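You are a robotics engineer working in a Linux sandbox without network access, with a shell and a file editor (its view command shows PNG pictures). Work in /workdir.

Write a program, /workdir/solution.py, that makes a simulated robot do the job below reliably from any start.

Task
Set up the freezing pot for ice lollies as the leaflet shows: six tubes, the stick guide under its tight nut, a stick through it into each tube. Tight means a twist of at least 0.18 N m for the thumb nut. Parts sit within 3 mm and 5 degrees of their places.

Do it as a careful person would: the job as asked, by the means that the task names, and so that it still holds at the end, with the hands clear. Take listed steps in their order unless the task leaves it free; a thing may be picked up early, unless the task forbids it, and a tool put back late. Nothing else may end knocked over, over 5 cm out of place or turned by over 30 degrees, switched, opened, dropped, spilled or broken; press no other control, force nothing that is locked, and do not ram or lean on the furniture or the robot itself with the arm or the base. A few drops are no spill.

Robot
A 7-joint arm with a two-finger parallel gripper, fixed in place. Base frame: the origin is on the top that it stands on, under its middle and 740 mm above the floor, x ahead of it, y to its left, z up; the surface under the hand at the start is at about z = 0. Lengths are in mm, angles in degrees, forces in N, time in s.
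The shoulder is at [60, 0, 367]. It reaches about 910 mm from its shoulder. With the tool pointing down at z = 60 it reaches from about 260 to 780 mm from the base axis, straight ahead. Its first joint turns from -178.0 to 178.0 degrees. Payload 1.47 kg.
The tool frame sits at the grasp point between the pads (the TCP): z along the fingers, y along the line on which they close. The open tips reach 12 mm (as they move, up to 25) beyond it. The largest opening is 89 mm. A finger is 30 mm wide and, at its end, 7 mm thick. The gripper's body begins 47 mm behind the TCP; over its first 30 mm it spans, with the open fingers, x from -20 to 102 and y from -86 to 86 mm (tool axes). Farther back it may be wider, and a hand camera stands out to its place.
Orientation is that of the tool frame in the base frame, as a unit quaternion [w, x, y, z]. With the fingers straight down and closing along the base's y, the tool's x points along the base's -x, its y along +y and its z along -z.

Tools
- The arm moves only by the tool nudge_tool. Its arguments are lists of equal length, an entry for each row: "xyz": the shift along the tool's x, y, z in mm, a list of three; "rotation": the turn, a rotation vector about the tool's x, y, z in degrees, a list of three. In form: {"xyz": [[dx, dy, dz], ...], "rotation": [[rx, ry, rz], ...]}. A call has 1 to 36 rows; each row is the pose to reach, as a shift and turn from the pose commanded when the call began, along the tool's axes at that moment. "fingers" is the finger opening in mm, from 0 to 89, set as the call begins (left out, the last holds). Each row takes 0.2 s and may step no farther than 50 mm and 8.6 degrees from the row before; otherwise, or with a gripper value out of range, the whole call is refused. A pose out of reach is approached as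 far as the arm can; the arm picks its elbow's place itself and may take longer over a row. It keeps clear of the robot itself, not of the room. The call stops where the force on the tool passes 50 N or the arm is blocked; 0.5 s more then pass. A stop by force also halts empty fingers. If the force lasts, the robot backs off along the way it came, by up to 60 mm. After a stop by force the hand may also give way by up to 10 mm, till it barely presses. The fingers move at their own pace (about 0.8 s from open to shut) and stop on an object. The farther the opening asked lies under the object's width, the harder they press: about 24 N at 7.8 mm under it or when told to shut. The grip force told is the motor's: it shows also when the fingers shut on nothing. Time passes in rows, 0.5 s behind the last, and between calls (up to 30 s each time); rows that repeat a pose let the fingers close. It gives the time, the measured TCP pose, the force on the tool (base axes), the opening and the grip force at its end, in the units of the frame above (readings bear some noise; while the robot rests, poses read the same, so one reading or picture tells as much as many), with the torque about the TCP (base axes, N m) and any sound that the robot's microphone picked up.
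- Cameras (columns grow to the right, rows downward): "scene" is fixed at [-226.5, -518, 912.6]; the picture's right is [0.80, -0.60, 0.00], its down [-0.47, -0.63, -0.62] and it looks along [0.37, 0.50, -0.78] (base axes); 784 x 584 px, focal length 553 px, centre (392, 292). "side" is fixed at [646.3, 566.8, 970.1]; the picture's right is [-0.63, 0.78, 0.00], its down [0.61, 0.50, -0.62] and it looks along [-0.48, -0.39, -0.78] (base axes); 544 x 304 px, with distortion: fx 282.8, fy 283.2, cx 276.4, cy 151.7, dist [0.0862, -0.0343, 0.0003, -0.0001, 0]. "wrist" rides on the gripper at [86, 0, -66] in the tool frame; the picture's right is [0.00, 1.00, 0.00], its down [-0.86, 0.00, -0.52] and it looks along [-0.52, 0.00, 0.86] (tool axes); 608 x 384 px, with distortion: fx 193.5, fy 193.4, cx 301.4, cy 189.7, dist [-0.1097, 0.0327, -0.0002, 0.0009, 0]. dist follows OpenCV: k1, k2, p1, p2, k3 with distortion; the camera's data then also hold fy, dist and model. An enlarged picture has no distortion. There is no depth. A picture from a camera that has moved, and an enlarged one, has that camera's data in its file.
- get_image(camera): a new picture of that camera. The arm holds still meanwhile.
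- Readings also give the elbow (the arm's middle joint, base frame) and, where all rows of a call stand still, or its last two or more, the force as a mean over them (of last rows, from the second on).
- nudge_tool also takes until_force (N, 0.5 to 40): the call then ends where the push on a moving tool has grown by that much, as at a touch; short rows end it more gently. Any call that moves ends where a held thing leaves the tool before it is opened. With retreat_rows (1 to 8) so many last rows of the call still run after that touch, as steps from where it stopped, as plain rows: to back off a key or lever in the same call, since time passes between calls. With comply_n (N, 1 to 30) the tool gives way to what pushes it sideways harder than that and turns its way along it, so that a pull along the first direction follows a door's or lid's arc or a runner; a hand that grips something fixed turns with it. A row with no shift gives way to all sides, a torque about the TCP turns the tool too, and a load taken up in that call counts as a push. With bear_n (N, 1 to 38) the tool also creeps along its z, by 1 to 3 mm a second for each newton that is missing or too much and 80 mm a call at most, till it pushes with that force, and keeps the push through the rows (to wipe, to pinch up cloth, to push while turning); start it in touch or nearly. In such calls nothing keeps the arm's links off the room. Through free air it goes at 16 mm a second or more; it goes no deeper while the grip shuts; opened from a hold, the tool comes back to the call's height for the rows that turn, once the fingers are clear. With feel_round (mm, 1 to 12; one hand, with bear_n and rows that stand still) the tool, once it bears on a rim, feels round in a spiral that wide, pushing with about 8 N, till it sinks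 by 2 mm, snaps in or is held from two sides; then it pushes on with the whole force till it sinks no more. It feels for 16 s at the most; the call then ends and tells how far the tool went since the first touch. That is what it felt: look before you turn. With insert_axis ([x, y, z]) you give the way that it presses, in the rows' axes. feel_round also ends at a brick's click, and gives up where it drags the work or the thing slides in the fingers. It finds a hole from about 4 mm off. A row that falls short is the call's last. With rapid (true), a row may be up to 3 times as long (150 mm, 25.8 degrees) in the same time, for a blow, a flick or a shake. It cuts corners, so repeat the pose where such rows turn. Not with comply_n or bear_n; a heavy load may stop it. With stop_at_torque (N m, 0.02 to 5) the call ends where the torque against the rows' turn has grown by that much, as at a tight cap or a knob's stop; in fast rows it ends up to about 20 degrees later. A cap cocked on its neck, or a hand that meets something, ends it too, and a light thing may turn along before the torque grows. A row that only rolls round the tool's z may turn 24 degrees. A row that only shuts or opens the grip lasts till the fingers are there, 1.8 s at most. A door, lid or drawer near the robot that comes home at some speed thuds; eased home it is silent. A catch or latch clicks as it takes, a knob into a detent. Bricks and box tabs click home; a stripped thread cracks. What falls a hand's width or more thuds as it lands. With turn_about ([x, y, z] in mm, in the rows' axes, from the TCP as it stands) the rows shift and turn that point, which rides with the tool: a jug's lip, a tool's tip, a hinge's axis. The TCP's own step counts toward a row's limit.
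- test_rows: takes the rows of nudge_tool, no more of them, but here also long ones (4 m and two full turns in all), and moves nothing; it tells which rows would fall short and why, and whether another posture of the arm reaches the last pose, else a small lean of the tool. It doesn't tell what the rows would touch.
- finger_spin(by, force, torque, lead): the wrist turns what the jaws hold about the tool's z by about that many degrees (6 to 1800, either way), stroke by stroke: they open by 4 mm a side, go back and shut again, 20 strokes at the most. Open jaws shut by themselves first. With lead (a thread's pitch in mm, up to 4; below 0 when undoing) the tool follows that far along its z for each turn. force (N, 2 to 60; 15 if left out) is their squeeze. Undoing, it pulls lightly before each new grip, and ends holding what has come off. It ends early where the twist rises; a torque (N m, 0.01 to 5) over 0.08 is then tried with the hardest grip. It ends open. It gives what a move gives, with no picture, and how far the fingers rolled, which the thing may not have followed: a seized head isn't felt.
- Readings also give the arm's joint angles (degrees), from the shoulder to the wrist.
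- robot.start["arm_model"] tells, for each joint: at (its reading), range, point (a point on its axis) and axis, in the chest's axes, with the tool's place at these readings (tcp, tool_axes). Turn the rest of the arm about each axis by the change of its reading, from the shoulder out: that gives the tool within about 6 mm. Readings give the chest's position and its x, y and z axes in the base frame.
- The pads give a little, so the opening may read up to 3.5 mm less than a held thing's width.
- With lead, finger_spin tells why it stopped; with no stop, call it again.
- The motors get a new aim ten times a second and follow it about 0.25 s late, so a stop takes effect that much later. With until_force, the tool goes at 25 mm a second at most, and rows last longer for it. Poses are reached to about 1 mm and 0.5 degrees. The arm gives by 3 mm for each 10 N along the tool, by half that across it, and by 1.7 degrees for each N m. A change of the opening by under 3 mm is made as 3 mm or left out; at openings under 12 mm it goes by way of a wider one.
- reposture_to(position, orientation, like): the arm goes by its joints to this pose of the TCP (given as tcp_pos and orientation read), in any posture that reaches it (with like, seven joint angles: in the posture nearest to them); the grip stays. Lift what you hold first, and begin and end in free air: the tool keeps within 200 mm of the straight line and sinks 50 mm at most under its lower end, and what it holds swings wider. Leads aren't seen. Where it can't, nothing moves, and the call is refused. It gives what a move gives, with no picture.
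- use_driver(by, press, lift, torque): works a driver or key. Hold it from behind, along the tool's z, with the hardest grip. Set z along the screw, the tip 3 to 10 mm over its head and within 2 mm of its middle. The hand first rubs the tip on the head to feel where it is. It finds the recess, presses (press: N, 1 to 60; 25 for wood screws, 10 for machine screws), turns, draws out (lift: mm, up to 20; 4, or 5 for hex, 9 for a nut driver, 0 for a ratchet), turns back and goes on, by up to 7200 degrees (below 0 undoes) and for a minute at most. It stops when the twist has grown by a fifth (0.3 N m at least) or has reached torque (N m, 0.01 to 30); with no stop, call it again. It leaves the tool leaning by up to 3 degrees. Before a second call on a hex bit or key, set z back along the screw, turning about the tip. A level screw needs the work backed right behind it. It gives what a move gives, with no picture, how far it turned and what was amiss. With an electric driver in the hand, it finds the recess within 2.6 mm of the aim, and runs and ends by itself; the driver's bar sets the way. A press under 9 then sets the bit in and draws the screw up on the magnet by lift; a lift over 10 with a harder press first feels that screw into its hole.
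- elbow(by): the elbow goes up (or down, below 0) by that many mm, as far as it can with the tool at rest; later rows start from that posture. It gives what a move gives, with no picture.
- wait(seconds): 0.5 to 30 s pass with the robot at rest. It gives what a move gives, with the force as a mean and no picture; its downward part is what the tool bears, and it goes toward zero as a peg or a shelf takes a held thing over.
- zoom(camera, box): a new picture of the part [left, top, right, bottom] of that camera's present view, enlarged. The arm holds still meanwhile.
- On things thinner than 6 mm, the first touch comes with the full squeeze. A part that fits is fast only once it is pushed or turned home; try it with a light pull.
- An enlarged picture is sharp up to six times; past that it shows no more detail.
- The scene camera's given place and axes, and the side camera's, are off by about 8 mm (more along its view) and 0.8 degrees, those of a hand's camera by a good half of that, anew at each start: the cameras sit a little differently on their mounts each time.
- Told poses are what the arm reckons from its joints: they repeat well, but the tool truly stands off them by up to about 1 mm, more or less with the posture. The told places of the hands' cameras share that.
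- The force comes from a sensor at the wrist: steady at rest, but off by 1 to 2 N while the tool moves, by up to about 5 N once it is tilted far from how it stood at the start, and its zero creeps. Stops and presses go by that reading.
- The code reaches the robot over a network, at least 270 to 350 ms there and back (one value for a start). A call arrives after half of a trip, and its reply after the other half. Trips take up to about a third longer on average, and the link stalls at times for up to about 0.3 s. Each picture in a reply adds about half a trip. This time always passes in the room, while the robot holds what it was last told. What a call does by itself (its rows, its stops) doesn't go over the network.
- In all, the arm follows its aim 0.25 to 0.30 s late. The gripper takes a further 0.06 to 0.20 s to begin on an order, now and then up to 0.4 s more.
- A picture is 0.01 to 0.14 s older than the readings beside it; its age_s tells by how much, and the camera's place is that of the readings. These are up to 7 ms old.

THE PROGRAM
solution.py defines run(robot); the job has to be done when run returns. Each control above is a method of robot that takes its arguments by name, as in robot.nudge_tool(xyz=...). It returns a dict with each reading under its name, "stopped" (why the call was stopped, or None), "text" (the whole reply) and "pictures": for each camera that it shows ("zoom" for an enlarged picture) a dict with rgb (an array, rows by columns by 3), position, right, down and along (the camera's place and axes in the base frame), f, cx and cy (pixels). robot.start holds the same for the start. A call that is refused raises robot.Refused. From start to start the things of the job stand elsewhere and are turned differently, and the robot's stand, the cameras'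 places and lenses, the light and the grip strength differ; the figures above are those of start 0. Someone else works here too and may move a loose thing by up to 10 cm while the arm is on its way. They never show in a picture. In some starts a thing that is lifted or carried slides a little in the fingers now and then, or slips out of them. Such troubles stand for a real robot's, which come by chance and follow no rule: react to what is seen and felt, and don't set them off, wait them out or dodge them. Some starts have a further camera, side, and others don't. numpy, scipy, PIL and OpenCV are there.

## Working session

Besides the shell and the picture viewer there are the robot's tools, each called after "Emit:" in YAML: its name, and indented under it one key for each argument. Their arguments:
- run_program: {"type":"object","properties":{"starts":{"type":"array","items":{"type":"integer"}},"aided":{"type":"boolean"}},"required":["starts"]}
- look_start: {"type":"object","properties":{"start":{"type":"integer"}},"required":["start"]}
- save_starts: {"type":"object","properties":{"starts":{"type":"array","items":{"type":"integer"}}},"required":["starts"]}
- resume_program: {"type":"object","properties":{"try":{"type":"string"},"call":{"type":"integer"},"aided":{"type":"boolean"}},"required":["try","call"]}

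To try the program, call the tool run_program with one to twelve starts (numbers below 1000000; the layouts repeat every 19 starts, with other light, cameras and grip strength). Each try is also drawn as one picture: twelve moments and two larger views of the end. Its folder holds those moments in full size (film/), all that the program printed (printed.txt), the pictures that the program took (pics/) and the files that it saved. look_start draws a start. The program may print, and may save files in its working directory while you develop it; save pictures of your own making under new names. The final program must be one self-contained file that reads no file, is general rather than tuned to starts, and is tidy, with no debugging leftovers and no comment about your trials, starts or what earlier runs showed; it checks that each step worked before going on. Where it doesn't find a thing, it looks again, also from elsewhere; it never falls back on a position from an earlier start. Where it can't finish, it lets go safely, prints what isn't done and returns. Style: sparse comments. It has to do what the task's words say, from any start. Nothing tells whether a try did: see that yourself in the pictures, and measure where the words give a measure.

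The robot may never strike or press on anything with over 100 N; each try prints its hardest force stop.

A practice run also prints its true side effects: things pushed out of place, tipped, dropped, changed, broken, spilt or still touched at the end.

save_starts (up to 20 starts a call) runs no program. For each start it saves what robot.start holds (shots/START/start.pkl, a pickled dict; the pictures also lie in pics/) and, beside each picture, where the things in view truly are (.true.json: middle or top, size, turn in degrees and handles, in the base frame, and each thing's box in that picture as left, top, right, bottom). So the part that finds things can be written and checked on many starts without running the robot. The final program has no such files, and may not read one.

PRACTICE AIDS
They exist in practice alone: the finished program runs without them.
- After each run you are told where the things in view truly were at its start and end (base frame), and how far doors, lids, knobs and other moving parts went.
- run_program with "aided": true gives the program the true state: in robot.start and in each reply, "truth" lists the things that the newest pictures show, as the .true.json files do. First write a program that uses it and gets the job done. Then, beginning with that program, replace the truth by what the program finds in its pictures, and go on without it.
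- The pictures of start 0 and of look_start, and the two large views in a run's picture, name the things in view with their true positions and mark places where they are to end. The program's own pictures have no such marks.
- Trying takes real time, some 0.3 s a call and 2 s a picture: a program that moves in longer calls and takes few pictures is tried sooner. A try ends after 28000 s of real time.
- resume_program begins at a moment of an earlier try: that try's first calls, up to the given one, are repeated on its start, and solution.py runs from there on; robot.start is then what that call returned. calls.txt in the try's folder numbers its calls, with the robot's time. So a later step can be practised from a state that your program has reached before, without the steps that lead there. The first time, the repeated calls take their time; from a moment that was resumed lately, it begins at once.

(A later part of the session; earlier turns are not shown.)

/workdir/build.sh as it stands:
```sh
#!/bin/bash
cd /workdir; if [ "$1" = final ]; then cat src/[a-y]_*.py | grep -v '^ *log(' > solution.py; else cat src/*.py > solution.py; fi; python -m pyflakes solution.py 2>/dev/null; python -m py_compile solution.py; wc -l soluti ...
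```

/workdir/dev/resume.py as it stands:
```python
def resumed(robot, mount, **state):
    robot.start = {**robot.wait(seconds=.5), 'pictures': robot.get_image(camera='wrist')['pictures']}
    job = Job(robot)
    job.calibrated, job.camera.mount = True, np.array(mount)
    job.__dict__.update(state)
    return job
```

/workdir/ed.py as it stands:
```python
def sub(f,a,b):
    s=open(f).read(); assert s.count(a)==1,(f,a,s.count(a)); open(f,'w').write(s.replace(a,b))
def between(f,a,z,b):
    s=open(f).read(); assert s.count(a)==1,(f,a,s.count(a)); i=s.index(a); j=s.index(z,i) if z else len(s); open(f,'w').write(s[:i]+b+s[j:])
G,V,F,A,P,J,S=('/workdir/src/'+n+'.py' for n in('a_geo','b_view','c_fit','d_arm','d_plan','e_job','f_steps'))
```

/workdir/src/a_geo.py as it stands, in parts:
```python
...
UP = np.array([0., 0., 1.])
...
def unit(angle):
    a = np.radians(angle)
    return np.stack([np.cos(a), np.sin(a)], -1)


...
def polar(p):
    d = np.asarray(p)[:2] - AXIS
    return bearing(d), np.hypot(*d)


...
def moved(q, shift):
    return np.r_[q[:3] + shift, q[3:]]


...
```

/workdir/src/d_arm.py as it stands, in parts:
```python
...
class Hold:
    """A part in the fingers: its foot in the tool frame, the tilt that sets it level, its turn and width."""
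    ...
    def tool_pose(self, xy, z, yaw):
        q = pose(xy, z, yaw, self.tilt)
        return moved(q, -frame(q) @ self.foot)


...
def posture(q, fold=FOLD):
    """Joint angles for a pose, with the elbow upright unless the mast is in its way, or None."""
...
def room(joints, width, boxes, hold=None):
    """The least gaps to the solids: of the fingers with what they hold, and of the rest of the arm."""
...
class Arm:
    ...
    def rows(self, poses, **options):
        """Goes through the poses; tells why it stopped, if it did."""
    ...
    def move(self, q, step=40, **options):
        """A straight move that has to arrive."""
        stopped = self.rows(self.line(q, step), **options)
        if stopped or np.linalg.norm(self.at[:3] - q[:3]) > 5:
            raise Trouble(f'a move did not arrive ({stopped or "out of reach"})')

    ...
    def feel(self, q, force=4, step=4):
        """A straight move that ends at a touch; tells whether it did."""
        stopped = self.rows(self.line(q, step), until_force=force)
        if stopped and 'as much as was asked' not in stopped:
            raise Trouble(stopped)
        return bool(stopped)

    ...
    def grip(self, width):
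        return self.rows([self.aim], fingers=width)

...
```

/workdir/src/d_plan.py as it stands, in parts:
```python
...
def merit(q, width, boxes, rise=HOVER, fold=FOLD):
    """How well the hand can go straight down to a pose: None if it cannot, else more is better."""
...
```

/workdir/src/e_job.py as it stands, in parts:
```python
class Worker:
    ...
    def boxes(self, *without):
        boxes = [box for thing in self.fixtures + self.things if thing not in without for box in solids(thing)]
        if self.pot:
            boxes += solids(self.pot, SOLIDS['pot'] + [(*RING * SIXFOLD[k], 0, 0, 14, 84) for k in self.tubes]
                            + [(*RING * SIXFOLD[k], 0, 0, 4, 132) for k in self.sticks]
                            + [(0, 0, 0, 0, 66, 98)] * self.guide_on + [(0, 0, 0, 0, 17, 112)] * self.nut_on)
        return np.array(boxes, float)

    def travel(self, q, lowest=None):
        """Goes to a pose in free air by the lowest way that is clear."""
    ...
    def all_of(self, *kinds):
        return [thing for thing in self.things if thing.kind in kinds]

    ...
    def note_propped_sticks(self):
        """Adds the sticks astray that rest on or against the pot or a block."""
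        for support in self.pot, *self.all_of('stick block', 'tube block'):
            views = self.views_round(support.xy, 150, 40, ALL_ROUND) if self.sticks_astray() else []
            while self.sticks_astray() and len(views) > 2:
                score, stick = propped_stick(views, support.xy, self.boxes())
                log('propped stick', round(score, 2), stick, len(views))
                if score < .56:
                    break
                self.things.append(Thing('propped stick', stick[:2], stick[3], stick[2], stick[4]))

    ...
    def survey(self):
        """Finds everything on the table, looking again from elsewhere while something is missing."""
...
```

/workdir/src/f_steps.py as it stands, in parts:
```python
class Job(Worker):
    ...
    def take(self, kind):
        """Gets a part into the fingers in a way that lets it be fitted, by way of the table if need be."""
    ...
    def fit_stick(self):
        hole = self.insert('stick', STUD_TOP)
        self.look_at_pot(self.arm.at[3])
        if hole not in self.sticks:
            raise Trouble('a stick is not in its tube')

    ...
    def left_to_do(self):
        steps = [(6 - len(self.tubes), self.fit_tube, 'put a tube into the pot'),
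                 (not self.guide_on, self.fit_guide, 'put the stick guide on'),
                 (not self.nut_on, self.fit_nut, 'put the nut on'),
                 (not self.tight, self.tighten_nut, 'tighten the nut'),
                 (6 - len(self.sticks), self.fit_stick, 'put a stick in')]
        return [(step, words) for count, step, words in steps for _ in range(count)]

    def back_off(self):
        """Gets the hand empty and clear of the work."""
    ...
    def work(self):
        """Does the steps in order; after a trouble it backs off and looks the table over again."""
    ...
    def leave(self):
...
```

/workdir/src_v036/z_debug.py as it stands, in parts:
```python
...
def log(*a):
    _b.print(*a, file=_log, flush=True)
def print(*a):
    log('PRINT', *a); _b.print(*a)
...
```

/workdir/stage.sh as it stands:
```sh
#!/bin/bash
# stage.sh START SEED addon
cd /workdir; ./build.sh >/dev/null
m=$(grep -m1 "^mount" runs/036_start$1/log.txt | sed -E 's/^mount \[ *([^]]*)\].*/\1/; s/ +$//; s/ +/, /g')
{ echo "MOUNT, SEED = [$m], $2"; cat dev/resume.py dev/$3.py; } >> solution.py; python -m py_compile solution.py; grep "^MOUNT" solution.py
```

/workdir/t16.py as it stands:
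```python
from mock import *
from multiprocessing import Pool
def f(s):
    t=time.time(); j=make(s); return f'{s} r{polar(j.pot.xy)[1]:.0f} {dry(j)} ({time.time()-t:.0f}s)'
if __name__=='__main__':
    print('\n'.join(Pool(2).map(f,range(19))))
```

```bash
cd /workdir && cat src/b_view.py src/c_fit.py
```

```text
class Camera:
    """What has been learnt about the wrist camera: mounting error, table colour, fingers in view."""

    def __init__(self):
        self.mount = np.zeros(6)
        self.table = np.zeros(3, np.float32)
        self.fingers = None


class View:
    def __init__(self, picture, camera, wide=False):
        self.camera, self.wide = camera, wide
        self.rgb = picture['rgb'].astype(np.float32)
        u, _, vt = np.linalg.svd(np.array([picture['right'], picture['down'], picture['along']]).T)
        self.told = np.array(picture['position'], float), u @ vt
        self.focal = np.array([picture['f'], picture.get('fy', picture['f'])])
        self.centre = np.array([picture['cx'], picture['cy']]) - .5
        self.dist = picture.get('dist')
        log = np.log(cv2.GaussianBlur(self.rgb, (0, 0), .7) + 8)
        self.colour = np.stack([log[..., 0] - log[..., 1], log[..., 1] - log[..., 2], log[..., 1]], -1)

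    def place(self):
        position, axes = self.told
        mount = self.camera.mount
        return position + axes @ mount[:3], axes @ Rotation.from_rotvec(mount[3:], degrees=True).as_matrix()

    def project(self, points):
        position, axes = self.place()
        d = (np.asarray(points, float) - position) @ axes
        u = d[..., :2] / np.maximum(d[..., 2:], 1e-3)
        if self.dist is not None:
            k1, k2, p1, p2, k3 = self.dist
            x, y = u[..., 0], u[..., 1]
            r2 = np.minimum(x * x + y * y, 4.5)
            gain = 1 + r2 * (k1 + r2 * (k2 + r2 * k3))
            u = np.stack([x * gain + 2 * p1 * x * y + p2 * (r2 + 2 * x * x),
                          y * gain + 2 * p2 * x * y + p1 * (r2 + 2 * y * y)], -1)
        return u * self.focal + self.centre

    def sample(self, image, points):
        u = np.clip(self.project(points), -10, 5000).astype(np.float32)
        return cv2.remap(image, u[..., 0], u[..., 1], cv2.INTER_LINEAR, borderValue=(np.nan,) * 4)

    def unhidden(self, image):
        image = image.astype(np.float32)
        if self.wide and self.camera.fingers is not None:
            image[self.camera.fingers] = np.nan
        return image

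    @cached_property
    def edges(self):
        """For each pixel, the cosine and sine of twice its edge's direction, times how clear the edge is."""
        blur = self.focal[0] / 400
        down, right = np.gradient(cv2.GaussianBlur(self.colour, (0, 0), blur) * [4, 3, 1] * max(blur, 1), axis=(0, 1))
        energy = (down ** 2 + right ** 2).sum(-1, keepdims=True) + .016 ** 2
        return self.unhidden(np.dstack([(down ** 2 - right ** 2).sum(-1), -2 * (down * right).sum(-1)]) / energy)

    @cached_property
    def coloured(self):
        return np.max([self.feature(name) for name in ('wood', 'red', 'brass')], 0)

    @cached_property
    def shafts(self):
        return cv2.GaussianBlur(self.feature('shaft'), (0, 0), self.focal[0] / 250)

    def feature(self, name):
        """How much each pixel has the named look, from 0 to 1, judged against the table's colour."""
        red, yellow, light = np.moveaxis(self.colour - self.camera.table, -1, 0)
        looks = dict(
            table=lambda: ramp(abs(red), .09, .05) * ramp(yellow, -.11, -.06) * ramp(yellow, .25, .15) * ramp(light, -1.1, -.8),
            grey=lambda: ramp(yellow, -.06, -.12) * ramp(red, -.3, -.2) * ramp(light, -1.2, -.8),
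            red=lambda: ramp(red, .25, .5) * ramp(yellow, .7, .5) * ramp(light, -2.6, -2.2),
            wood=lambda: ramp(red, .07, .12) * ramp(red, .45, .3) * ramp(yellow, -.02, .06) * ramp(yellow, .8, .55) * ramp(light, -1.3, -1),
            cane=lambda: ramp(yellow, -.08, 0) * ramp(red, .5, .35) * ramp(light, -1.4, -1),
            bamboo=lambda: ramp(ridges(yellow + 2 * red, int(self.focal[0] / 16)), .08, .2) * ramp(light, -1.4, -1.1),
            shaft=lambda: ramp(ridges(yellow, int(self.focal[0] / 16)), .08, .2) * ramp(yellow, 0, .1) * ramp(red, .45, .35) * ramp(light, -1.8, -1.5),
            brass=lambda: np.maximum(ramp(yellow, .3, .7), ramp(light, .05, .12) * ramp(red, .03, .06)) * ramp(red, .6, .45),
            blue=lambda: ramp(yellow, -.3, -.5) * ramp(red, -.1, -.3),
            dark=lambda: ramp(light + red, -.45, -1.2),
            black=lambda: ramp(light, -1.4, -1.7))
        return self.unhidden(looks[name]())


def ridges(image, width):
    return cv2.morphologyEx(image, cv2.MORPH_TOPHAT, np.ones((width, width), np.uint8))


def grid(centre, half, step):
    a, b = (c + np.arange(-h, h + step / 2, step) for c, h in zip(centre, np.broadcast_to(half, 2)))
    return np.stack(np.meshgrid(a, b, indexing='ij'), -1)


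def at_height(xy, z):
    return np.concatenate([xy, np.broadcast_to(np.asarray(z, float)[..., None], xy.shape[:-1] + (1,))], -1)


def hidden(boxes, eye, cells, z):
    """Which cells of the level plane z lie behind solids, as seen from the eye."""
    mask, around = np.zeros(cells.shape[:2], np.uint8), unit(np.arange(16) * 22.5 + 11.25)
    step = cells[1, 0, 0] - cells[0, 0, 0]
    for x, y, yaw, half_x, half_y, radius, top in boxes:
        if top > z:
            foot = [x, y] + (around * radius + np.sign(around) * [half_x, half_y]) @ unit([yaw, yaw + 90])
            cast = eye[:2] + (foot - eye[:2]) * (eye[2] - z) / max(eye[2] - top, 20)
            corners = (np.vstack([foot, cast]) - cells[0, 0])[:, ::-1] / step
            cv2.fillConvexPoly(mask, cv2.convexHull(corners.round().astype(np.int32)), 1)
    return mask > 0


def overhead(views, name, cells, z, boxes=()):
    """The mean of a feature over the views, in the level plane z, and where that plane was seen."""
    maps = np.array([np.where(hidden(boxes, view.place()[0], cells, z), np.nan,
                              view.sample(view.feature(name), at_height(cells, z))) for view in views])
    count = np.isfinite(maps).sum(0)
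    mean = np.nansum(maps, 0) / np.maximum(count, min(len(views), 1.6))
    return mean.astype(np.float32), (count > 0).astype(np.float32)


def table_outline(views, least):
    cells = grid((420, 0), (900, 1000), 8)
    labels = ndimage.label(ndimage.binary_opening(overhead(views, 'table', cells, 0)[0] > least, iterations=3))[0]
    return cv2.convexHull(cells[labels == np.bincount(labels[labels > 0]).argmax()].astype(np.float32))[:, 0]


def band(inner, outer):
    return lambda x, y: (np.hypot(x, y) >= inner) & (np.hypot(x, y) <= outer)


def spots(centres, radius):
    return lambda x, y: np.min([np.hypot(x - a, y - b) for a, b in centres], 0) <= radius


def slab(half_x, half_y, y0=0):
    return lambda x, y: (abs(x) <= half_x) & (abs(y - y0) <= half_y)


def border(half_x, half_y, width):
    return lambda x, y: slab(half_x + width, half_y + width)(x, y) & ~slab(half_x, half_y)(x, y)


def on_board(name, along, z, radius):
    return name, z, spots([(a, z * LEAFLET_LEAN - 98) for a in along], radius)


SIXFOLD = unit(np.arange(6) * 60)
BETWEEN = unit(np.arange(6) * 60 + 30)

POT_FACE = [('grey', 58, band(76, 86)), ('-grey', 58, band(95, 104))]
GUIDE_FACE = [('red', 12, spots(np.r_[30 * SIXFOLD, 42 * SIXFOLD], 5)), ('-red', 12, spots(48 * BETWEEN, 10))]

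# For each kind: its radius, the turn after which it looks the same, the search step, the least score, and
# the regions that mark it as (feature, height, shape). A leading minus asks for the feature's absence.
TEMPLATES = {
    'pot': (105, 60, 4, .25, POT_FACE + [('grey', 58, spots(62 * BETWEEN, 8)), ('dark', 58, spots(RING * SIXFOLD, 11))]),
    'filled pot': (105, 60, 4, .25, POT_FACE + [('dark', 84, spots(RING * SIXFOLD, 9))]),
    'covered pot': (105, 60, 4, .25, POT_FACE + [(name, z + SEAT['guide'], shape) for name, z, shape in GUIDE_FACE]),
    'leaflet': (220, 360, 10, .001, [
        on_board('red', [51], 190, 24), on_board('red', [-27], 79, 24), on_board('red', [126], 58, 24),
        on_board('-red', [-150, -40, 140], 225, 24), on_board('-red', [-90, 50], 68, 20), on_board('blue', [8], 38, 22),
        ('table', 0, slab(205, 10, -120))]),
    'tube block': (120, 180, 6, .5, [('wood', 32, border(76, 47, 7)), ('wood', 32, slab(80, 6)), ('-wood', 32, border(90, 61, 10))]),
    'stick block': (95, 180, 6, .45, [('wood', 38, slab(38, 63)), ('-wood', 38, border(45, 70, 10))]),
    'guide': (70, 60, 4, .3, GUIDE_FACE + [('red', 12, band(13, 19))]),
    'nut': (30, 0, 3, .3, [('brass', 14, band(6, 14)), ('-brass', 14, band(21, 29)), ('-wood', 14, band(24, 30))]),
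    'tube': (22, 0, 3, .55, [('dark', 76, band(0, 8)), ('-dark', 76, band(14, 20))]),
    'fallen tube': (60, 180, 4, .4, [('-table', 20, slab(33, 5)), ('grey', 22, slab(33, 4)),
                                     ('table', 8, slab(40, 4, 24)), ('table', 8, slab(40, 4, -24))]),
    'fallen stick': (75, 180, 2, .48, [('bamboo', 4, slab(55, 1.5)), ('-bamboo', 4, border(64, 8, 5)), ('table', 2, border(64, 8, 5))]),
}


def match(kind, views, centre, half, step=None, boxes=()):
    """Where in an area the kind's template fits: (score, place, turn), the best first."""
    radius, period, usual_step, least, regions = TEMPLATES[kind]
    step = step or usual_step
    pad = int(radius / step) + 1
    cells = grid(centre, np.asarray(half) + pad * step, step)
    offsets = grid((0, 0), pad * step, step)
    planes = {(name.lstrip('-'), z) for name, z, _ in regions}
    maps = {(name, z): overhead(views, name, cells, z, boxes) for name, z in planes}
    best, turn = np.zeros((2,) + cells.shape[:2])
    count = max(1, int(np.radians(period) * radius / (2.5 * step)))
    for yaw in np.arange(count) * period / count:
        score = 1
        for name, z, shape in regions:
            value, seen = maps[name.lstrip('-'), z]
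            kernel = shape(*local(offsets, 0, yaw)).astype(np.float32)
            kernel /= kernel.sum()
            value = seen - value if name[0] == '-' else value
            score = score * cv2.filter2D(value, -1, kernel).clip(0) / cv2.filter2D(seen, -1, kernel).clip(.6)
        turn[score > best] = yaw
        best = np.maximum(best, score)
    cells, best, turn = (a[pad:-pad, pad:-pad] for a in (cells, best, turn))
    found = []
    while best.max() > least:
        i = np.unravel_index(best.argmax(), best.shape)
        found.append((best[i], cells[i], turn[i]))
        best[np.linalg.norm(cells - cells[i], axis=-1) < radius] = 0
    return found


def learn_colours(camera, views):
    cells = grid((400, 0), (220, 450), 10)
    colours = np.vstack([view.sample(view.colour, at_height(cells, 0)).reshape(-1, 3) for view in views])
    colours = colours[np.isfinite(colours).all(1)]
    colours = colours[colours[:, 2] > np.percentile(colours[:, 2], 80) - .5]
    table = np.median(colours, 0)
    for _ in range(4):
        table = np.median(colours[np.abs(colours - table)[:, :2].max(1) < .05], 0)
    camera.table = table
    fingers = np.percentile([view.colour[..., 2] for view in views], 80, axis=0) < table[2] - .9
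    fingers[:int(views[0].centre[1])] = False
    fingers[int(views[0].centre[1] + .75 * views[0].focal[1]):] = True
    camera.fingers = ndimage.binary_dilation(fingers, iterations=5)


# An outline is a list of (points, normals, channel): the channel rises along the normals.
REDNESS, YELLOWNESS, BRIGHTNESS, ANY_CHANGE = range(4)


def circle(centre, radius, count=24):
    normals = at_height(unit((np.arange(count) + .5) * 360 / count), 0)
    return centre + radius * normals, normals


def opening(centre, radius):
    return (*circle(np.asarray(centre, float), radius, 36), BRIGHTNESS)


def silhouette(points, normals, height, eye, channel):
    """Edge of an upright prism against its background: the foot on the near side, else the top."""
    near = ((eye - points) * normals).sum(1) > 0
    return points + np.outer(~near, height * UP), -normals, channel


def tube_outline(eye):
    return [opening(76 * UP, 12)]


def hole_outline(eye):
    return [opening(POT_TOP * UP, HOLE_RADIUS)]


def nut_outline(eye):
    points, normals = circle(0, 16.1, 60)
    near = ((eye - points) * normals).sum(1) > np.linalg.norm(eye) / 4
    return [(np.vstack([points + 14 * UP, points[near]]), np.vstack([normals, normals[near]]), ANY_CHANGE)]


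def guide_outline(eye):
    points, normals = [], []
    for along in at_height(SIXFOLD, 0):
        rim, outward = circle(RING * along, 9.5)
        keep = outward @ along > -.5
        points.append(rim[keep])
        normals.append(outward[keep])
        for side in np.cross(along, UP), np.cross(UP, along):
            points.append(np.outer(np.arange(28, 44, 4), along) + 6.5 * side)
            normals.append(np.tile(side, (4, 1)))
    return [silhouette(np.vstack(points), np.vstack(normals), 12, eye, REDNESS)]


def block_outline(eye):
    points, normals = [], []
    for normal, depth, length in zip(at_height(unit(np.arange(4) * 90), 0), (40, 65) * 2, (65, 40) * 2):
        spread = np.arange(6 - length, length - 5, 4)
        points.append(depth * normal + np.outer(spread, np.cross(UP, normal)))
        normals.append(np.tile(normal, (len(spread), 1)))
    return [silhouette(np.vstack(points), np.vstack(normals), 38, eye, REDNESS)]


def pot_outline(eye, empty=range(6), filled=()):
    points, normals = circle(POT_TOP * UP, POT_RADIUS, 120)
    side_seen = ((eye - points) * normals).sum(1) > 0
    return ([(points, np.where(side_seen[:, None], -normals, normals), YELLOWNESS)]
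            + [opening([*RING * SIXFOLD[k], POT_TOP], HOLE_RADIUS) for k in empty]
            + [opening([*RING * SIXFOLD[k], SEAT['tube'] + HEIGHT['tube']], 12) for k in filled])


# For each kind: its outline, radius and height.
CLOSE_LOOKS = {'tube': (tube_outline, 14, 76), 'nut': (nut_outline, 17, 14), 'guide': (guide_outline, 66, 12),
               'stick block': (block_outline, 77, 38), 'fallen tube': (None, 42, 26), 'fallen stick': (None, 62, 6)}


def share(view, name, points):
    """The mean of a feature at these points, with those out of view left out."""
    values = view.sample(view.feature(name), points[None])
    return float(np.nansum(values) / max(np.isfinite(values).sum(), 1))


def standing(xy, yaw, z=0):
    return np.r_[xy, z], Rotation.from_euler('z', yaw, degrees=True).as_matrix()


def find_edges(view, outline, origin, axes, reach):
    """Looks across a placed outline for its edges; gives them in the picture with a weight each."""
    eye = view.place()[0]
    across = np.arange(-reach, reach + .05, .1)
    own, found, normals, weights = [], [], [], []
    for points, outward, channel in outline((eye - origin) @ axes):
        own.append(points)
        points, outward = origin + points @ axes.T, outward @ axes.T
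        profiles = view.sample(view.rgb if channel == BRIGHTNESS else view.colour,
                               points[:, None] + across[:, None] * outward[:, None])
        pixel = np.linalg.norm(points - eye, axis=1) / view.focal[0]
        slopes = ndimage.gaussian_filter1d(np.nan_to_num(profiles), max(1, 8 * pixel.mean()), 1, 1, mode='nearest')
        slopes = np.linalg.norm(slopes, axis=-1) if channel == ANY_CHANGE else slopes[..., int(channel == YELLOWNESS)]
        best = slopes.argmax(1)
        strength = slopes.max(1) * 10 * pixel / (1.5 if channel == BRIGHTNESS else .008)
        edge = points + across[best, None] * outward
        seen = view.project(edge)
        tangent = view.project(edge + np.cross(outward, axes[:, 2])) - seen
        normal = tangent[:, ::-1] * [1, -1] / np.linalg.norm(tangent, axis=1, keepdims=True).clip(1e-6)
        sharp = (strength > 1) & (best > 0) & (best < len(across) - 1)
        found.append(seen)
        normals.append(normal * pixel[:, None])
        weights.append(np.where(np.isfinite(profiles).all((1, 2)), sharp, np.nan))
    return [np.concatenate(part) for part in (own, found, normals, weights)]


def fit(views, outline, placing, start, stiffness, reaches=(4, 2, 1)):
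    """Fits an outline's parameters to edges; also gives the share of the outline that was met."""
    x = start = np.array(start, float)
    for reach in reaches:
        edges = [find_edges(view, outline, *placing(x), reach) for view in views]

        def misfit(x):
            origin, axes = placing(x)
            return np.concatenate([((view.project(origin + own @ axes.T) - seen) * normals).sum(1)[weights > 0]
                                   for view, (own, seen, normals, weights) in zip(views, edges)])

        x = x + least_squares(lambda d: np.r_[misfit(x + d), (x + d - start) * stiffness], np.zeros(len(x)),
                              loss='cauchy', f_scale=reach / 4, max_nfev=30).x
    weights = np.concatenate([e[3] for e in edges])
    return x, (abs(misfit(x)) < .6).sum() / max(np.isfinite(weights).sum(), .6 * len(weights))


def fit_standing(view, outline, xy, yaw, z=0, reaches=(4, 2, 1)):
    x, met = fit([view], outline, lambda x: standing(x[:2], x[2], z), [*xy, yaw], [0, 0, .02], reaches)
    return x[:2], x[2], met


def fit_lying(view, kind, xy, yaw):
    """Measures a lying part by the strip of its own colour; also gives the share of its length seen."""
    name, z, length = ('grey', 24, 72) if kind == 'fallen tube' else ('bamboo', 4, 118)
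    cells = grid(xy, length, .8)
    coloured = cells[overhead([view], name, cells, z)[0] > .5]
    for _ in range(3):
        along, across = local(coloured, xy, yaw)
        strip = (abs(along) < length / 2 + 14) & (abs(across) < z / 3 + 5)
        if strip.sum() < 100:
            return xy, yaw, 0
        slope, aside = np.polyfit(along[strip], across[strip], 1)
        ends = np.percentile(along[strip], [1, 99])
        xy = xy + ends.mean() * unit(yaw) + (aside + slope * ends.mean()) * unit(yaw + 90)
        yaw += np.degrees(np.arctan(slope))
    return xy, yaw, 1 - abs(np.ptp(ends) / length - 1)


def rising(heading, slope):
    return at_height(unit(heading) * np.cos(np.radians(slope))[..., None], np.sin(np.radians(slope)))


def outline_score(views, tubes):
    """How well the outlines of tubes, given as rows of x, y, z, heading and slope, follow edges in the views."""
    along = np.r_[[38] * 5, 23, 8, -8, -23]
    along, around = np.r_[along, -along], unit(np.r_[0:181:45, [180] * 4, 180:361:45, [0] * 4])
    middles, axes = tubes[:, None, :3], rising(tubes[:, None, 3], tubes[:, None, 4])
    marks = []
    for view in views:
        sight = middles - view.place()[0]
        side = normalised(np.cross(axes, sight))
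        bulge = np.cross(axes, side) * np.sign((axes * sight).sum(-1, keepdims=True))
        points = middles + along[:, None] * axes + 13 * (around[:, :1] * side + around[:, 1:] * bulge)
        pixels = view.project(points)
        x, y = np.moveaxis(normalised(np.roll(pixels, 1, 1) - np.roll(pixels, -1, 1)), -1, 0)
        agreement = (view.sample(view.edges, points) * np.dstack([x * x - y * y, 2 * x * y])).sum(-1)
        marks.append(np.c_[agreement, 1 - view.sample(view.coloured, middles + np.c_[-24:25:16] * axes)])
    marks = np.nansum(marks, 0) / (np.isfinite(marks).sum(0) + .5)
    sides, ends, steel = (np.s_[4:10], [13, 14, 15, 16, 17, 0]), (np.s_[1:4], np.s_[10:13]), [np.s_[18:]]
    return np.prod([marks[:, part].mean(1).clip(.05) ** weight
                    for parts, weight in ((sides, .35), (ends, .1), (steel, .2)) for part in parts], 0)


def resting_poses(boxes):
    """The ways in which a tube may lie beside, against or on top of these solids, in batches."""
    cells = grid(*WORKSPACE, 4)
    tops = ((beside(cells, boxes) == 0) * boxes[:, 6]).max(-1)
    props = ndimage.maximum_filter(tops, 5)
    feet = np.argwhere((ndimage.maximum_filter(tops, 31) > 0) & (tops < 70))
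    for heading, slope in product(range(0, 360, 10), range(0, 61, 12)):
        axis, cosine = rising(heading, slope), np.cos(np.radians(slope))
        z = tops[tuple(feet.T)] + 13 * cosine
        gaps = []
        for along in 20, 38, 56, 74:
            under = tuple((feet + along * axis[:2] / 4).round().astype(int).clip(0, np.array(tops.shape) - 1).T)
            gaps.append(z + along * axis[2] - [tops[under], props[under]])
        clear, propped = np.min(gaps, 0)
        rests = (clear > 7) & (propped < 13 / cosine + 3) & ((z < 14) | (slope < 20))
        middles = at_height(cells[tuple(feet[rests].T)], z[rests]) + 38 * axis
        if rests.any():
            yield np.c_[middles, np.tile([heading, slope], (len(middles), 1))]


def improve(rate, part):
    """Improves the pose of a tube or stick by the rating given; gives the score and the pose."""
    changes = np.array(list(product((-1, 0, 1), repeat=5))) * [1, 1, 1, 2, 2]
    for step in 3, 2, 1, 1, .5:
        nearby = part + step * changes
        scores = rate(nearby)
        part = nearby[scores.argmax()]
    return scores.max(), part


def fit_propped(views, tube):
    return improve(lambda tubes: outline_score(views, tubes) * (tubes[:, 2] > 12), tube)


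def propped_tubes(views, boxes):
    """The likeliest poses of tubes near or on the solids, judged by edges, since steel mirrors what is round it."""
    tubes = list(resting_poses(boxes))
    scores, tubes = np.concatenate([outline_score(views, batch) for batch in tubes]), np.vstack(tubes)
    found = []
    for _ in range(12):
        found.append(fit_propped(views, tubes[scores.argmax()]))
        scores[np.linalg.norm(tubes[:, :2] - tubes[scores.argmax(), :2], axis=1) < 25] = 0
    return [tube for score, tube in sorted(found, key=lambda hit: -hit[0]) if score > .4][:8]


def propped_stick(views, centre, boxes):
    """The straightest run of bamboo that the views agree on, apart from the slender solids known: score and pose."""
    def agreement(points):
        return np.nansum([view.sample(view.shafts, points) for view in views], 0) / len(views)

    def unexplained(points):
        return ((beside(points, known) > 2) | (points[..., 2:] > known[:, 6] + 8)).all(-1)

    def rate(sticks):
        points = sticks[:, None, :3] + np.c_[-58:59:4] * rising(sticks[:, None, 3], sticks[:, None, 4])
        counted = unexplained(points)
        return (agreement(points) * counted * (points[..., 2] > 0)).sum(1) / counted.sum(1).clip(25)

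    known = boxes[boxes[:, 4] + boxes[:, 5] < 20]
    layers = (at_height(grid(centre, 150, 3), z) for z in range(3, 180, 3))
    points = np.vstack([layer[agreement(layer) > .55] for layer in layers])
    points = points[unexplained(points) & (np.linalg.norm(points[:, :2] - centre, axis=1) < 150)]
    if len(points) < 50:
        return 0, None
    first, second = np.random.default_rng(0).choice(points, (2, 8000))
    axes = normalised(second - first)
    sticks = np.c_[first + 55 * axes, bearing(axes.T), np.degrees(np.arcsin(axes[:, 2]))]
    return improve(rate, sticks[rate(sticks).argmax()])


def fit_mount(camera, views, sightings):
    """Finds the camera's mounting error and the pot's place from views of it; tells whether they agree."""
    def holes(xy, yaw):
        return at_height(xy + RING * unit(yaw + np.arange(6) * 60), POT_TOP)

    def placing(x):
        camera.mount = x[3:]
        return standing(x[:2], x[2])

    def misfit(x):
        placing(x)
        return np.concatenate([(view.project(holes(x[:2], x[2])) - pixels).ravel() * 250 / view.focal[0]
                               for view, pixels in zip(views, seen)] + [x * stiffness])

    xy, yaw = sightings[0]
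    seen = [view.project(holes(at, yaw + wrap(turn - yaw, 60))) for view, (at, turn) in zip(views, sightings)]
    stiffness = np.array([0, 0, 0, .1, .1, .1, 1, 1, 1])
    x = least_squares(misfit, np.r_[xy, yaw, camera.mount]).x
    x = fit(views, pot_outline, placing, x, stiffness / 2, (4, 4))[0]
    placing(x)
    places, _, met = zip(*(fit_standing(view, pot_outline, x[:2], x[2]) for view in views))
    log('mount', camera.mount, np.round(met, 2), np.ptp(places, axis=0))
    return x[:2], x[2], bool(min(met) > .7 and np.ptp(places, axis=0).max() < 2.5)
```

```bash
cd /workdir && cat src/z_debug.py dev/resume.py dev/stickdrops.py dev/drops.py; cat sm.sh lg.sh; ls runs | tail -20
```

```text
import pickle as _pickle, builtins as _b, traceback as _tb
_log = open('log.txt', 'a')
def log(*a):
    _b.print(*a, file=_log, flush=True)
def print(*a):
    log('PRINT', *a); _b.print(*a)
np.set_printoptions(suppress=True, precision=2, linewidth=200)
class Spy:
    def __init__(s, robot):
        s.robot, s.start, s.Refused, s.pics, s.n, s.truth, s.last = robot, robot.start, robot.Refused, [], 0, {}, robot.start
        s.seen(robot.start)
    def seen(s, r):
        for t in r.get('truth', []): s.truth.setdefault((t['name'], tuple(t['centre'])), t)
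    def __getattr__(s, name):
        def call(**kw):
            s.n += 1
            who = '<'.join(f.name for f in _tb.extract_stack()[-2:-7:-1] if f.name not in ('rows', 'run', '_run', '<module>'))
            r = getattr(s.robot, name)(**kw)
            if name in ('get_image', 'zoom'):
                s.seen(r)
                s.pics.append(dict(tag=who, call=s.n, pic=list(r['pictures'].values())[0], truth=r.get('truth'), tcp=s.last['tcp_pos'], ori=s.last['orientation'], w=s.last['opening']))
                near = [(t['name'][-5:], [int(c) for c in t['centre']], int(t['yaw']), int(t['tilt'])) for t in r.get('truth', []) if np.hypot(*(np.array(t['centre'][:2]) - s.last['tcp_pos'][:2])) < (90 if 'look_at<' in who + '<' else 30) or (t['name'] == 'freezing pot' and 'pot' in who)]
                log(f'#{s.n} pic{len(s.pics) - 1} {who} {near if name == "zoom" else ""}'.replace(', ', ','))
            elif 'tcp_pos' in r:
                s.last = r
                q = Arm.pose_of(r['tcp_pos'], Rotation.from_quat(np.roll(r['orientation'], -1)).as_matrix())
                extra = [(k, str(r[k])[:90]) for k in r if k not in ('time_s', 'tcp_pos', 'orientation', 'contact_force', 'wrist_torque', 'opening', 'gripper_force', 'joint angles', 'elbow', 'chest position', 'chest axes', 'text', 'stopped', 'pictures', 'truth', 'mean force') and not k.startswith(('joints allow', 'stopped'))]
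                log(f"#{s.n} {r['time_s']:.0f}s {who} {q.round(1).tolist()} F{r['contact_force']} T{r['wrist_torque'][2]} w{r['opening']} {np.round(r['joint angles']).astype(int).tolist()} {(r['stopped'] or '')[:60]} {extra or ''}".replace(', ', ','))
            return r
        return call
_run = run
def run(robot):
    spy = Spy(robot)
    try:
        _run(spy)
    except Exception:
        log(_tb.format_exc()); print('CRASH', _tb.format_exc()[-200:])
    finally:
        _pickle.dump(dict(log=spy.pics, truth=list(spy.truth.values())), open('data.pkl', 'wb'))


def resumed(robot, mount, **state):
    robot.start = {**robot.wait(seconds=.5), 'pictures': robot.get_image(camera='wrist')['pictures']}
    job = Job(robot)
    job.calibrated, job.camera.mount = True, np.array(mount)
    job.__dict__.update(state)
    return job


def _run(robot):
    job = resumed(robot, MOUNT, tubes=set(range(6)), guide_on=True, nut_on=True, tight=True)
    arm, rng = job.arm, np.random.default_rng(SEED)
    job.back_off(); job.survey()
    block = job.all_of('stick block')[0]
    for n, mode in enumerate(['fit', 'pot', 'fit', 'pot', 'block', 'block'] if SEED % 2 else ['pot', 'fit', 'pot', 'block', 'pot', 'block']):
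        try:
            if mode == 'fit':
                job.fit_stick(); continue
            job.take('stick')
            at = block.xy if mode == 'block' else job.pot.xy
            for _ in range(50):
                lean = Hold('stick', job.hold.foot, rng.uniform(-30, 30) if mode == 'block' else rng.uniform(-12, 12))
                q = lean.tool_pose(at + rng.uniform(10, 70) * unit(rng.uniform(0, 360)), 55 if mode == 'block' else 135, polar(at)[0] + rng.uniform(-90, 90))
                if merit(q, 20, job.boxes()) is not None and min(room(posture(q), 6, job.boxes(), job.hold)) > 4: break
            job.travel(moved(q, 90 * UP * (mode == 'block'))); arm.feel(q, 2, 5)
            arm.grip(22)
            job.hold = None
            arm.rows([arm.aim] * 6); arm.move(moved(arm.aim, 70 * UP))
            log('STAGED', n)
            job.views_round(at, 150, 40, [(turn, 250, -35) for turn in (-120, -40, 40, 120)])
        except Trouble as e:
            print(e); job.back_off()


class Job(Job):
    rng = None
    def drop(s, where):
        log('STAGED drop', s.hold.kind, where, s.arm.at.round())
        s.arm.grip(min(89, s.arm.width + 12)); s.arm.rows([s.arm.aim] * 3); s.hold = None; s.mode = None
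        raise Trouble('staged drop')
    def pick(s, thing, options=grasps):
        if s.rng is None:
            s.rng = np.random.default_rng(int(s.robot.start['tcp_pos'][0] * 10)); s.left = dict(DROPS)
        super().pick(thing, options); s.mode = None; grasp = True
        if grasp:
            kind = s.hold.kind.split()[-1]
            if s.left.get(kind, 0) > 0 and s.rng.random() < dict(stick=.5, tube=.4).get(kind, 1):
                s.left[kind] -= 1
                s.mode = s.rng.choice(['lift', 'transit', 'pot', 'hover'], p=[.55, .2, .15, .1])
                if s.mode == 'lift':
                    s.arm.move(moved(s.arm.aim, -s.rng.uniform(0, 45) * UP), 15); s.drop('lift')
        return grasp
    mode = None
    def travel(s, q, lowest=None):
        if s.hold and s.mode == 'transit':
            super().travel(np.r_[s.arm.at[:2] + (q[:2] - s.arm.at[:2]) * s.rng.uniform(.2, .8), max(q[2], s.arm.at[2]), q[3:]], lowest); s.drop('transit')
        super().travel(q, lowest)
        if s.hold and s.mode == 'pot': s.drop('pot')
        if s.hold and s.mode == 'hover': s.mode = 'pot'
#!/bin/bash
# summary of the latest run of each start
for s in "$@"; do d=$(ls -d /workdir/runs/*_start$s | tail -1); echo "== $s ($((s%19))) $(grep '^#.*s ' $d/log.txt | tail -1 | cut -d' ' -f1,2)"
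grep -E '^(insert|searched|PRINT|tight|nut height|REFUSED|mount|ends)' $d/log.txt | sed -E 's/^insert (.)[a-z]* [^[]*\[[^]]*\] ([-0-9.]+) True/\1\2/; s/^searched /→/; s/np.float64//g; s/([0-9]\.[0-9][0-9])[0-9]*/\1/g; s/^tight \[(0, )*/tight [/; s/^mount \[[^]]*\]/cal/; s/PRINT Trouble:/!!/; s/  */ /g' | cut -c1-110 | tr '\n' ';'; echo; done
#!/bin/bash
# compact log: lg.sh RUNDIR [pattern]
sed 's/Thing(kind=//; s/xy=array//; s/np.float64//g; s/zoom<zoom_on<//; s/<work//; s/<take//; s/\([0-9]\.[0-9][0-9]\)[0-9]*/\1/g; s/  */ /g' $(ls -d /workdir/runs/*_start$1 | tail -1)/log.txt
034_start147
035_start154
035_start155
035_start157
035_start165
035_start168
036_start172
036_start175
036_start177
036_start178
036_start179
036_start181
036_start182
036_start185
036_start186
036_start188
037_start172
038_start172
039_start172
040_start181
```

```bash
cd /workdir && python - <<'E'
from ed import *
sub(J,"if score < .56:","if score < .63:")
E
cat > dev/stickrec.py <<'E'


def _run(robot):
    job = resumed(robot, MOUNT, tubes=set(range(6)), guide_on=True, nut_on=True, tight=True)
    arm, rng = job.arm, np.random.default_rng(SEED)
    job.back_off(); job.survey()
    block = job.all_of('stick block')[0]
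    plan = {0: ['pot', 'fit', 'pot'], 1: ['fit', 'pot', 'block'], 2: ['fit', 'fit', 'fit', 'pot'], 3: ['block', 'pot']}[SEED % 4]
    for n, mode in enumerate(plan):
        try:
            if mode == 'fit':
                job.fit_stick(); continue
            job.take('stick')
            at = block.xy if mode == 'block' else job.pot.xy
            for _ in range(50):
                lean = Hold('stick', job.hold.foot, rng.uniform(-30, 30) if mode == 'block' else rng.uniform(-12, 12))
                q = lean.tool_pose(at + rng.uniform(10, 70) * unit(rng.uniform(0, 360)), 55 if mode == 'block' else 135, polar(at)[0] + rng.uniform(-90, 90))
                if merit(q, 20, job.boxes()) is not None and min(room(posture(q), 6, job.boxes(), job.hold)) > 4: break
            job.travel(moved(q, 90 * UP * (mode == 'block'))); arm.feel(q, 2, 5)
            arm.grip(22)
            job.hold = None
            arm.rows([arm.aim] * 6); arm.move(moved(arm.aim, 70 * UP))
            log('STAGED', n)
        except Trouble as e:
            print(e); job.back_off()
    log('RECOVER')
    job.work(); job.leave()
    print('left', len(job.left_to_do()))
E
./build.sh; (OMP_NUM_THREADS=1 timeout 500 python t16.py 2>&1 | tail -5); ./stage.sh 172 0 stickrec
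```

```text
1697 solution.py
14 r215 t20 t-10 t10 t t t10 g n T160 s-20 s10 s10 s s s (12s)
15 r279 t t t t t t e-10 g n T160 s s s s s s (12s)
16 r428 t t t t t10 t g n T160 s s s-10 s s s-10 (13s)
17 r290 t t t t t t g n-20 n T160 s s s s s s (12s)
18 r344 t t t t t t g n T160 s s s s s s (11s)
MOUNT, SEED = [-7.01, 7.05, -7.65, -0.12, -0.35, 0.38], 0
```

Emit:
resume_program:
  try: "036_start172"
  call: 267

```text
start 172: the program ran to its end; ended at 1096 s after 286 calls; force stops 0; side effects: none; picture: runs/041_start172/film.png
truly, at the start (base frame, mm): freezing pot middle [569.0, -61.0, 56.0], turned 34.0 degrees; lolly tube middle [462.0, -281.0, 38.0], turned -55.0 degrees; lolly tube middle [588.0, -251.0, 38.0], turned 42.0 degrees; lolly tube middle [670.0, -355.0, 38.0], turned 167.0 degrees; lolly tube middle [777.0, -46.0, 38.0], turned 4.0 degrees; lolly tube middle [527.0, -228.0, 38.0], turned 85.0 degrees; lolly tube middle [681.0, -162.0, 38.0], turned 156.0 degrees; stick guide middle [388.0, 27.0, 6.0], turned 130.0 degrees; bamboo stick middle [345.0, 321.0, 68.0], turned 166.0 degrees; bamboo stick middle [303.0, 332.0, 68.0], turned 166.0 degrees; bamboo stick middle [335.0, 277.0, 68.0], turned 166.0 degrees; bamboo stick middle [292.0, 288.0, 68.0], turned 166.0 degrees; bamboo stick middle [324.0, 234.0, 68.0], turned 166.0 degrees; bamboo stick middle [281.0, 244.0, 68.0], turned 166.0 degrees; thumb nut middle [451.0, -156.0, 7.0], turned -172.0 degrees; leaflet middle [245.0, -328.0, 133.0], turned 141.0 degrees
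truly, at the end (base frame, mm): freezing pot middle [569.0, -62.0, 56.0], turned 34.0 degrees; lolly tube middle [616.0, -31.0, 46.0], turned -32.0 degrees; lolly tube middle [565.0, -6.0, 46.0], turned 14.0 degrees; lolly tube middle [621.0, -86.0, 46.0], turned -170.0 degrees; lolly tube middle [573.0, -118.0, 46.0], turned 48.0 degrees; lolly tube middle [523.0, -93.0, 46.0], turned 98.0 degrees; lolly tube middle [519.0, -38.0, 46.0], turned 159.0 degrees; stick guide middle [569.0, -62.0, 91.0], turned 94.0 degrees; bamboo stick middle [572.0, -118.0, 72.0], turned 109.0 degrees; bamboo stick middle [619.0, -87.0, 72.0], turned 107.0 degrees; bamboo stick middle [518.0, -37.0, 72.0], turned 123.0 degrees; bamboo stick middle [615.0, -31.0, 72.0], turned 107.0 degrees; bamboo stick middle [565.0, -5.0, 72.0], turned -132.0 degrees; bamboo stick middle [522.0, -93.0, 72.0], turned -52.0 degrees; thumb nut middle [569.0, -62.0, 104.0], turned -74.0 degrees; leaflet middle [245.0, -328.0, 133.0], turned 141.0 degrees
left 0
```

```bash
cd /workdir && ./lg.sh 172 | grep -vE '^#[0-9]+ [0-9]+s ' | cut -c1-200 | awk '/RECOVER/{f=1} f' | head -90
```

```text
RECOVER
#88 pic16 picture<overview<survey 
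#91 pic17 picture<overview<survey 
#93 pic18 picture<overview<survey 
#95 pic19 picture<overview<survey 
#97 pic20 picture<overview<survey 
#100 pic21 picture<overview<survey 
#103 pic22 picture<overview<survey 
#105 pic23 picture<overview<survey 
wall 'wall', ([-140., -140.]), yaw=(135.0), z=0.0, slope=0.0, doubtful=False)
#107 pic24 look_at_pot<survey []
covered 'pot', ([568.08, -63.26]), yaw=(-26.49), z=0.0, slope=0.0, doubtful=False) 0.75 1.0 0.0 [0. 0. 0. 1. 0. 0.]
#110 pic25 views_round<note_sticks<survey []
#112 pic26 views_round<note_sticks<survey []
close 'stick block', ([310., 280.]), yaw=(161.05), z=0.0, slope=0.0, doubtful=False) -> [313.66 281.39] 165.8 0.93 0.94
close 'stick block', ([313.66, 281.39]), yaw=(165.80), z=0.0, slope=0.0, doubtful=np.False_) -> [312.68 280.85] 166.0 0.98 0.98
#116 pic27 picture<overview<survey 
#119 pic28 picture<overview<survey 
#121 pic29 picture<overview<survey 
#123 pic30 picture<overview<survey 
#125 pic31 picture<overview<survey 
#128 pic32 picture<overview<survey 
#131 pic33 picture<overview<survey 
#133 pic34 picture<overview<survey 
wall 'wall', ([-140., -140.]), yaw=(135.0), z=0.0, slope=0.0, doubtful=False)
#136 pic35 look_at_pot<survey []
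covered 'pot', ([567.96, -62.58]), yaw=(-26.97), z=0.0, slope=0.0, doubtful=False) 0.78 1.0 0.0 [0. 0. 0. 1. 0. 0.]
#139 pic36 views_round<note_sticks<survey []
#141 pic37 views_round<note_sticks<survey []
close 'stick block', ([310., 280.]), yaw=(161.05), z=0.0, slope=0.0, doubtful=False) -> [313.59 281.4 ] 165.8 0.94 0.96
close 'stick block', ([313.59, 281.4 ]), yaw=(165.81), z=0.0, slope=0.0, doubtful=np.False_) -> [312.45 280.79] 166.1 0.98 0.94
#144 pic38 views_round<note_propped_sticks<survey []
#146 pic39 views_round<note_propped_sticks<survey []
#148 pic40 views_round<note_propped_sticks<survey []
#150 pic41 views_round<note_propped_sticks<survey []
propped stick 0.79 [492.66 -50. 60.44 -73.48 2.06] 4
#169 pic42 look_at<hover<pick []
close 'fallen stick', ([510.3 , 239.43]), yaw=(28.0), z=0.0, slope=0.0, doubtful=False) -> [510.57 239.89] 27.8 1.0 0.99
#179 pic43 look_at_pot<insert<fit_stick []
covered 'pot', ([568.25, -62.25]), yaw=(-26.60), z=0.0, slope=0.0, doubtful=False) 0.85 0.82 0.02 [0.89 0.91 0.92 1. 0. 0. ]
#181 pic44 insert<fit_stick []
False
insert stick 4 [521.49 -93.07] 1.8 True
#187 pic45 look_at_pot<fit_stick []
covered 'pot', ([568.67, -62.55]), yaw=(-26.76), z=0.0, slope=0.0, doubtful=False) 0.74 1.0 0.0 [0. 0. 0. 1. 1. 0.]
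#189 pic46 look_at<hover<pick []
close 'fallen stick', ([618., 92.]), yaw=(61.27), z=0.0, slope=0.0, doubtful=False) -> [617.5 91.62] 63.5 1.0 1.0
#202 pic47 look_at<hover<pick []
close 'fallen stick', ([525.91, 207.44]), yaw=(24.00), z=0.0, slope=0.0, doubtful=False) -> [526.05 209.61] 24.0 1.0 0.99
REFUSED [ 21.81 9.32 0.45 136.53 -19.82 18.55 -26.82]
#215 pic48 look_at_pot<insert<fit_stick []
covered 'pot', ([569.19, -63.18]), yaw=(-26.78), z=0.0, slope=0.0, doubtful=False) 0.7 0.75 0.03 [0.89 0. 0. 1. 1. 1. ]
#217 pic49 insert<fit_stick []
False
insert stick 2 [566.05 -7.27] 1.4 True
#223 pic50 look_at_pot<fit_stick []
covered 'pot', ([568.51, -62.88]), yaw=(-26.48), z=0.0, slope=0.0, doubtful=False) 0.74 1.0 0.0 [0. 0. 1. 1. 1. 0.]
#226 pic51 look_at<hover<pick []
close 'stick block', ([312.45, 280.79]), yaw=(166.07), z=0.0, slope=0.0, doubtful=np.False_) -> [311.9 281.37] 165.8 0.96 0.96
#236 pic52 look_at_pot<insert<fit_stick []
covered 'pot', ([568.35, -62.83]), yaw=(-26.67), z=0.0, slope=0.0, doubtful=False) 0.78 1.0 0.0 [0. 0. 1. 1. 1. 0.]
#238 pic53 insert<fit_stick []
False
insert stick 5 [ 571.6 -118.74] 0.0 True
#244 pic54 look_at_pot<fit_stick []
covered 'pot', ([568.15, -62.73]), yaw=(-26.71), z=0.0, slope=0.0, doubtful=False) 0.76 1.0 0.0 [0. 0. 1. 1. 1. 1.]
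#247 pic55 look_at<hover<pick []
close 'stick block', ([311.9 , 281.37]), yaw=(165.82), z=0.0, slope=0.0, doubtful=np.False_) -> [312.88 280.22] 165.7 0.98 0.99
#256 pic56 look_at_pot<insert<fit_stick []
covered 'pot', ([568.28, -62.92]), yaw=(-26.66), z=0.0, slope=0.0, doubtful=False) 0.78 1.0 0.0 [0. 0. 1. 1. 1. 1.]
#258 pic57 insert<fit_stick []
False
insert stick 1 [615.07 -32.15] -0.1 True
#264 pic58 look_at_pot<fit_stick []
covered 'pot', ([568.31, -62.83]), yaw=(-26.79), z=0.0, slope=0.0, doubtful=False) 0.71 1.0 0.0 [0. 1. 1. 1. 1. 1.]
#267 pic59 look_at<hover<pick []
close 'stick block', ([312.88, 280.22]), yaw=(165.68), z=0.0, slope=0.0, doubtful=np.False_) -> [312.67 280.9 ] 165.8 0.98 0.98
#276 pic60 look_at_pot<insert<fit_stick []
covered 'pot', ([568.25, -62.54]), yaw=(-26.69), z=0.0, slope=0.0, doubtful=False) 0.8 1.0 0.0 [0. 1. 1. 1. 1. 1.]
#278 pic61 insert<fit_stick []
False
insert stick 0 [618.28 -87.7 ] -0.3 True
#284 pic62 look_at_pot<fit_stick []
covered 'pot', ([568.24, -62.46]), yaw=(-26.77), z=0.0, slope=0.0, doubtful=False) 0.74 1.0 0.0 [1. 1. 1. 1. 1. 1.]
PRINT left 0
```

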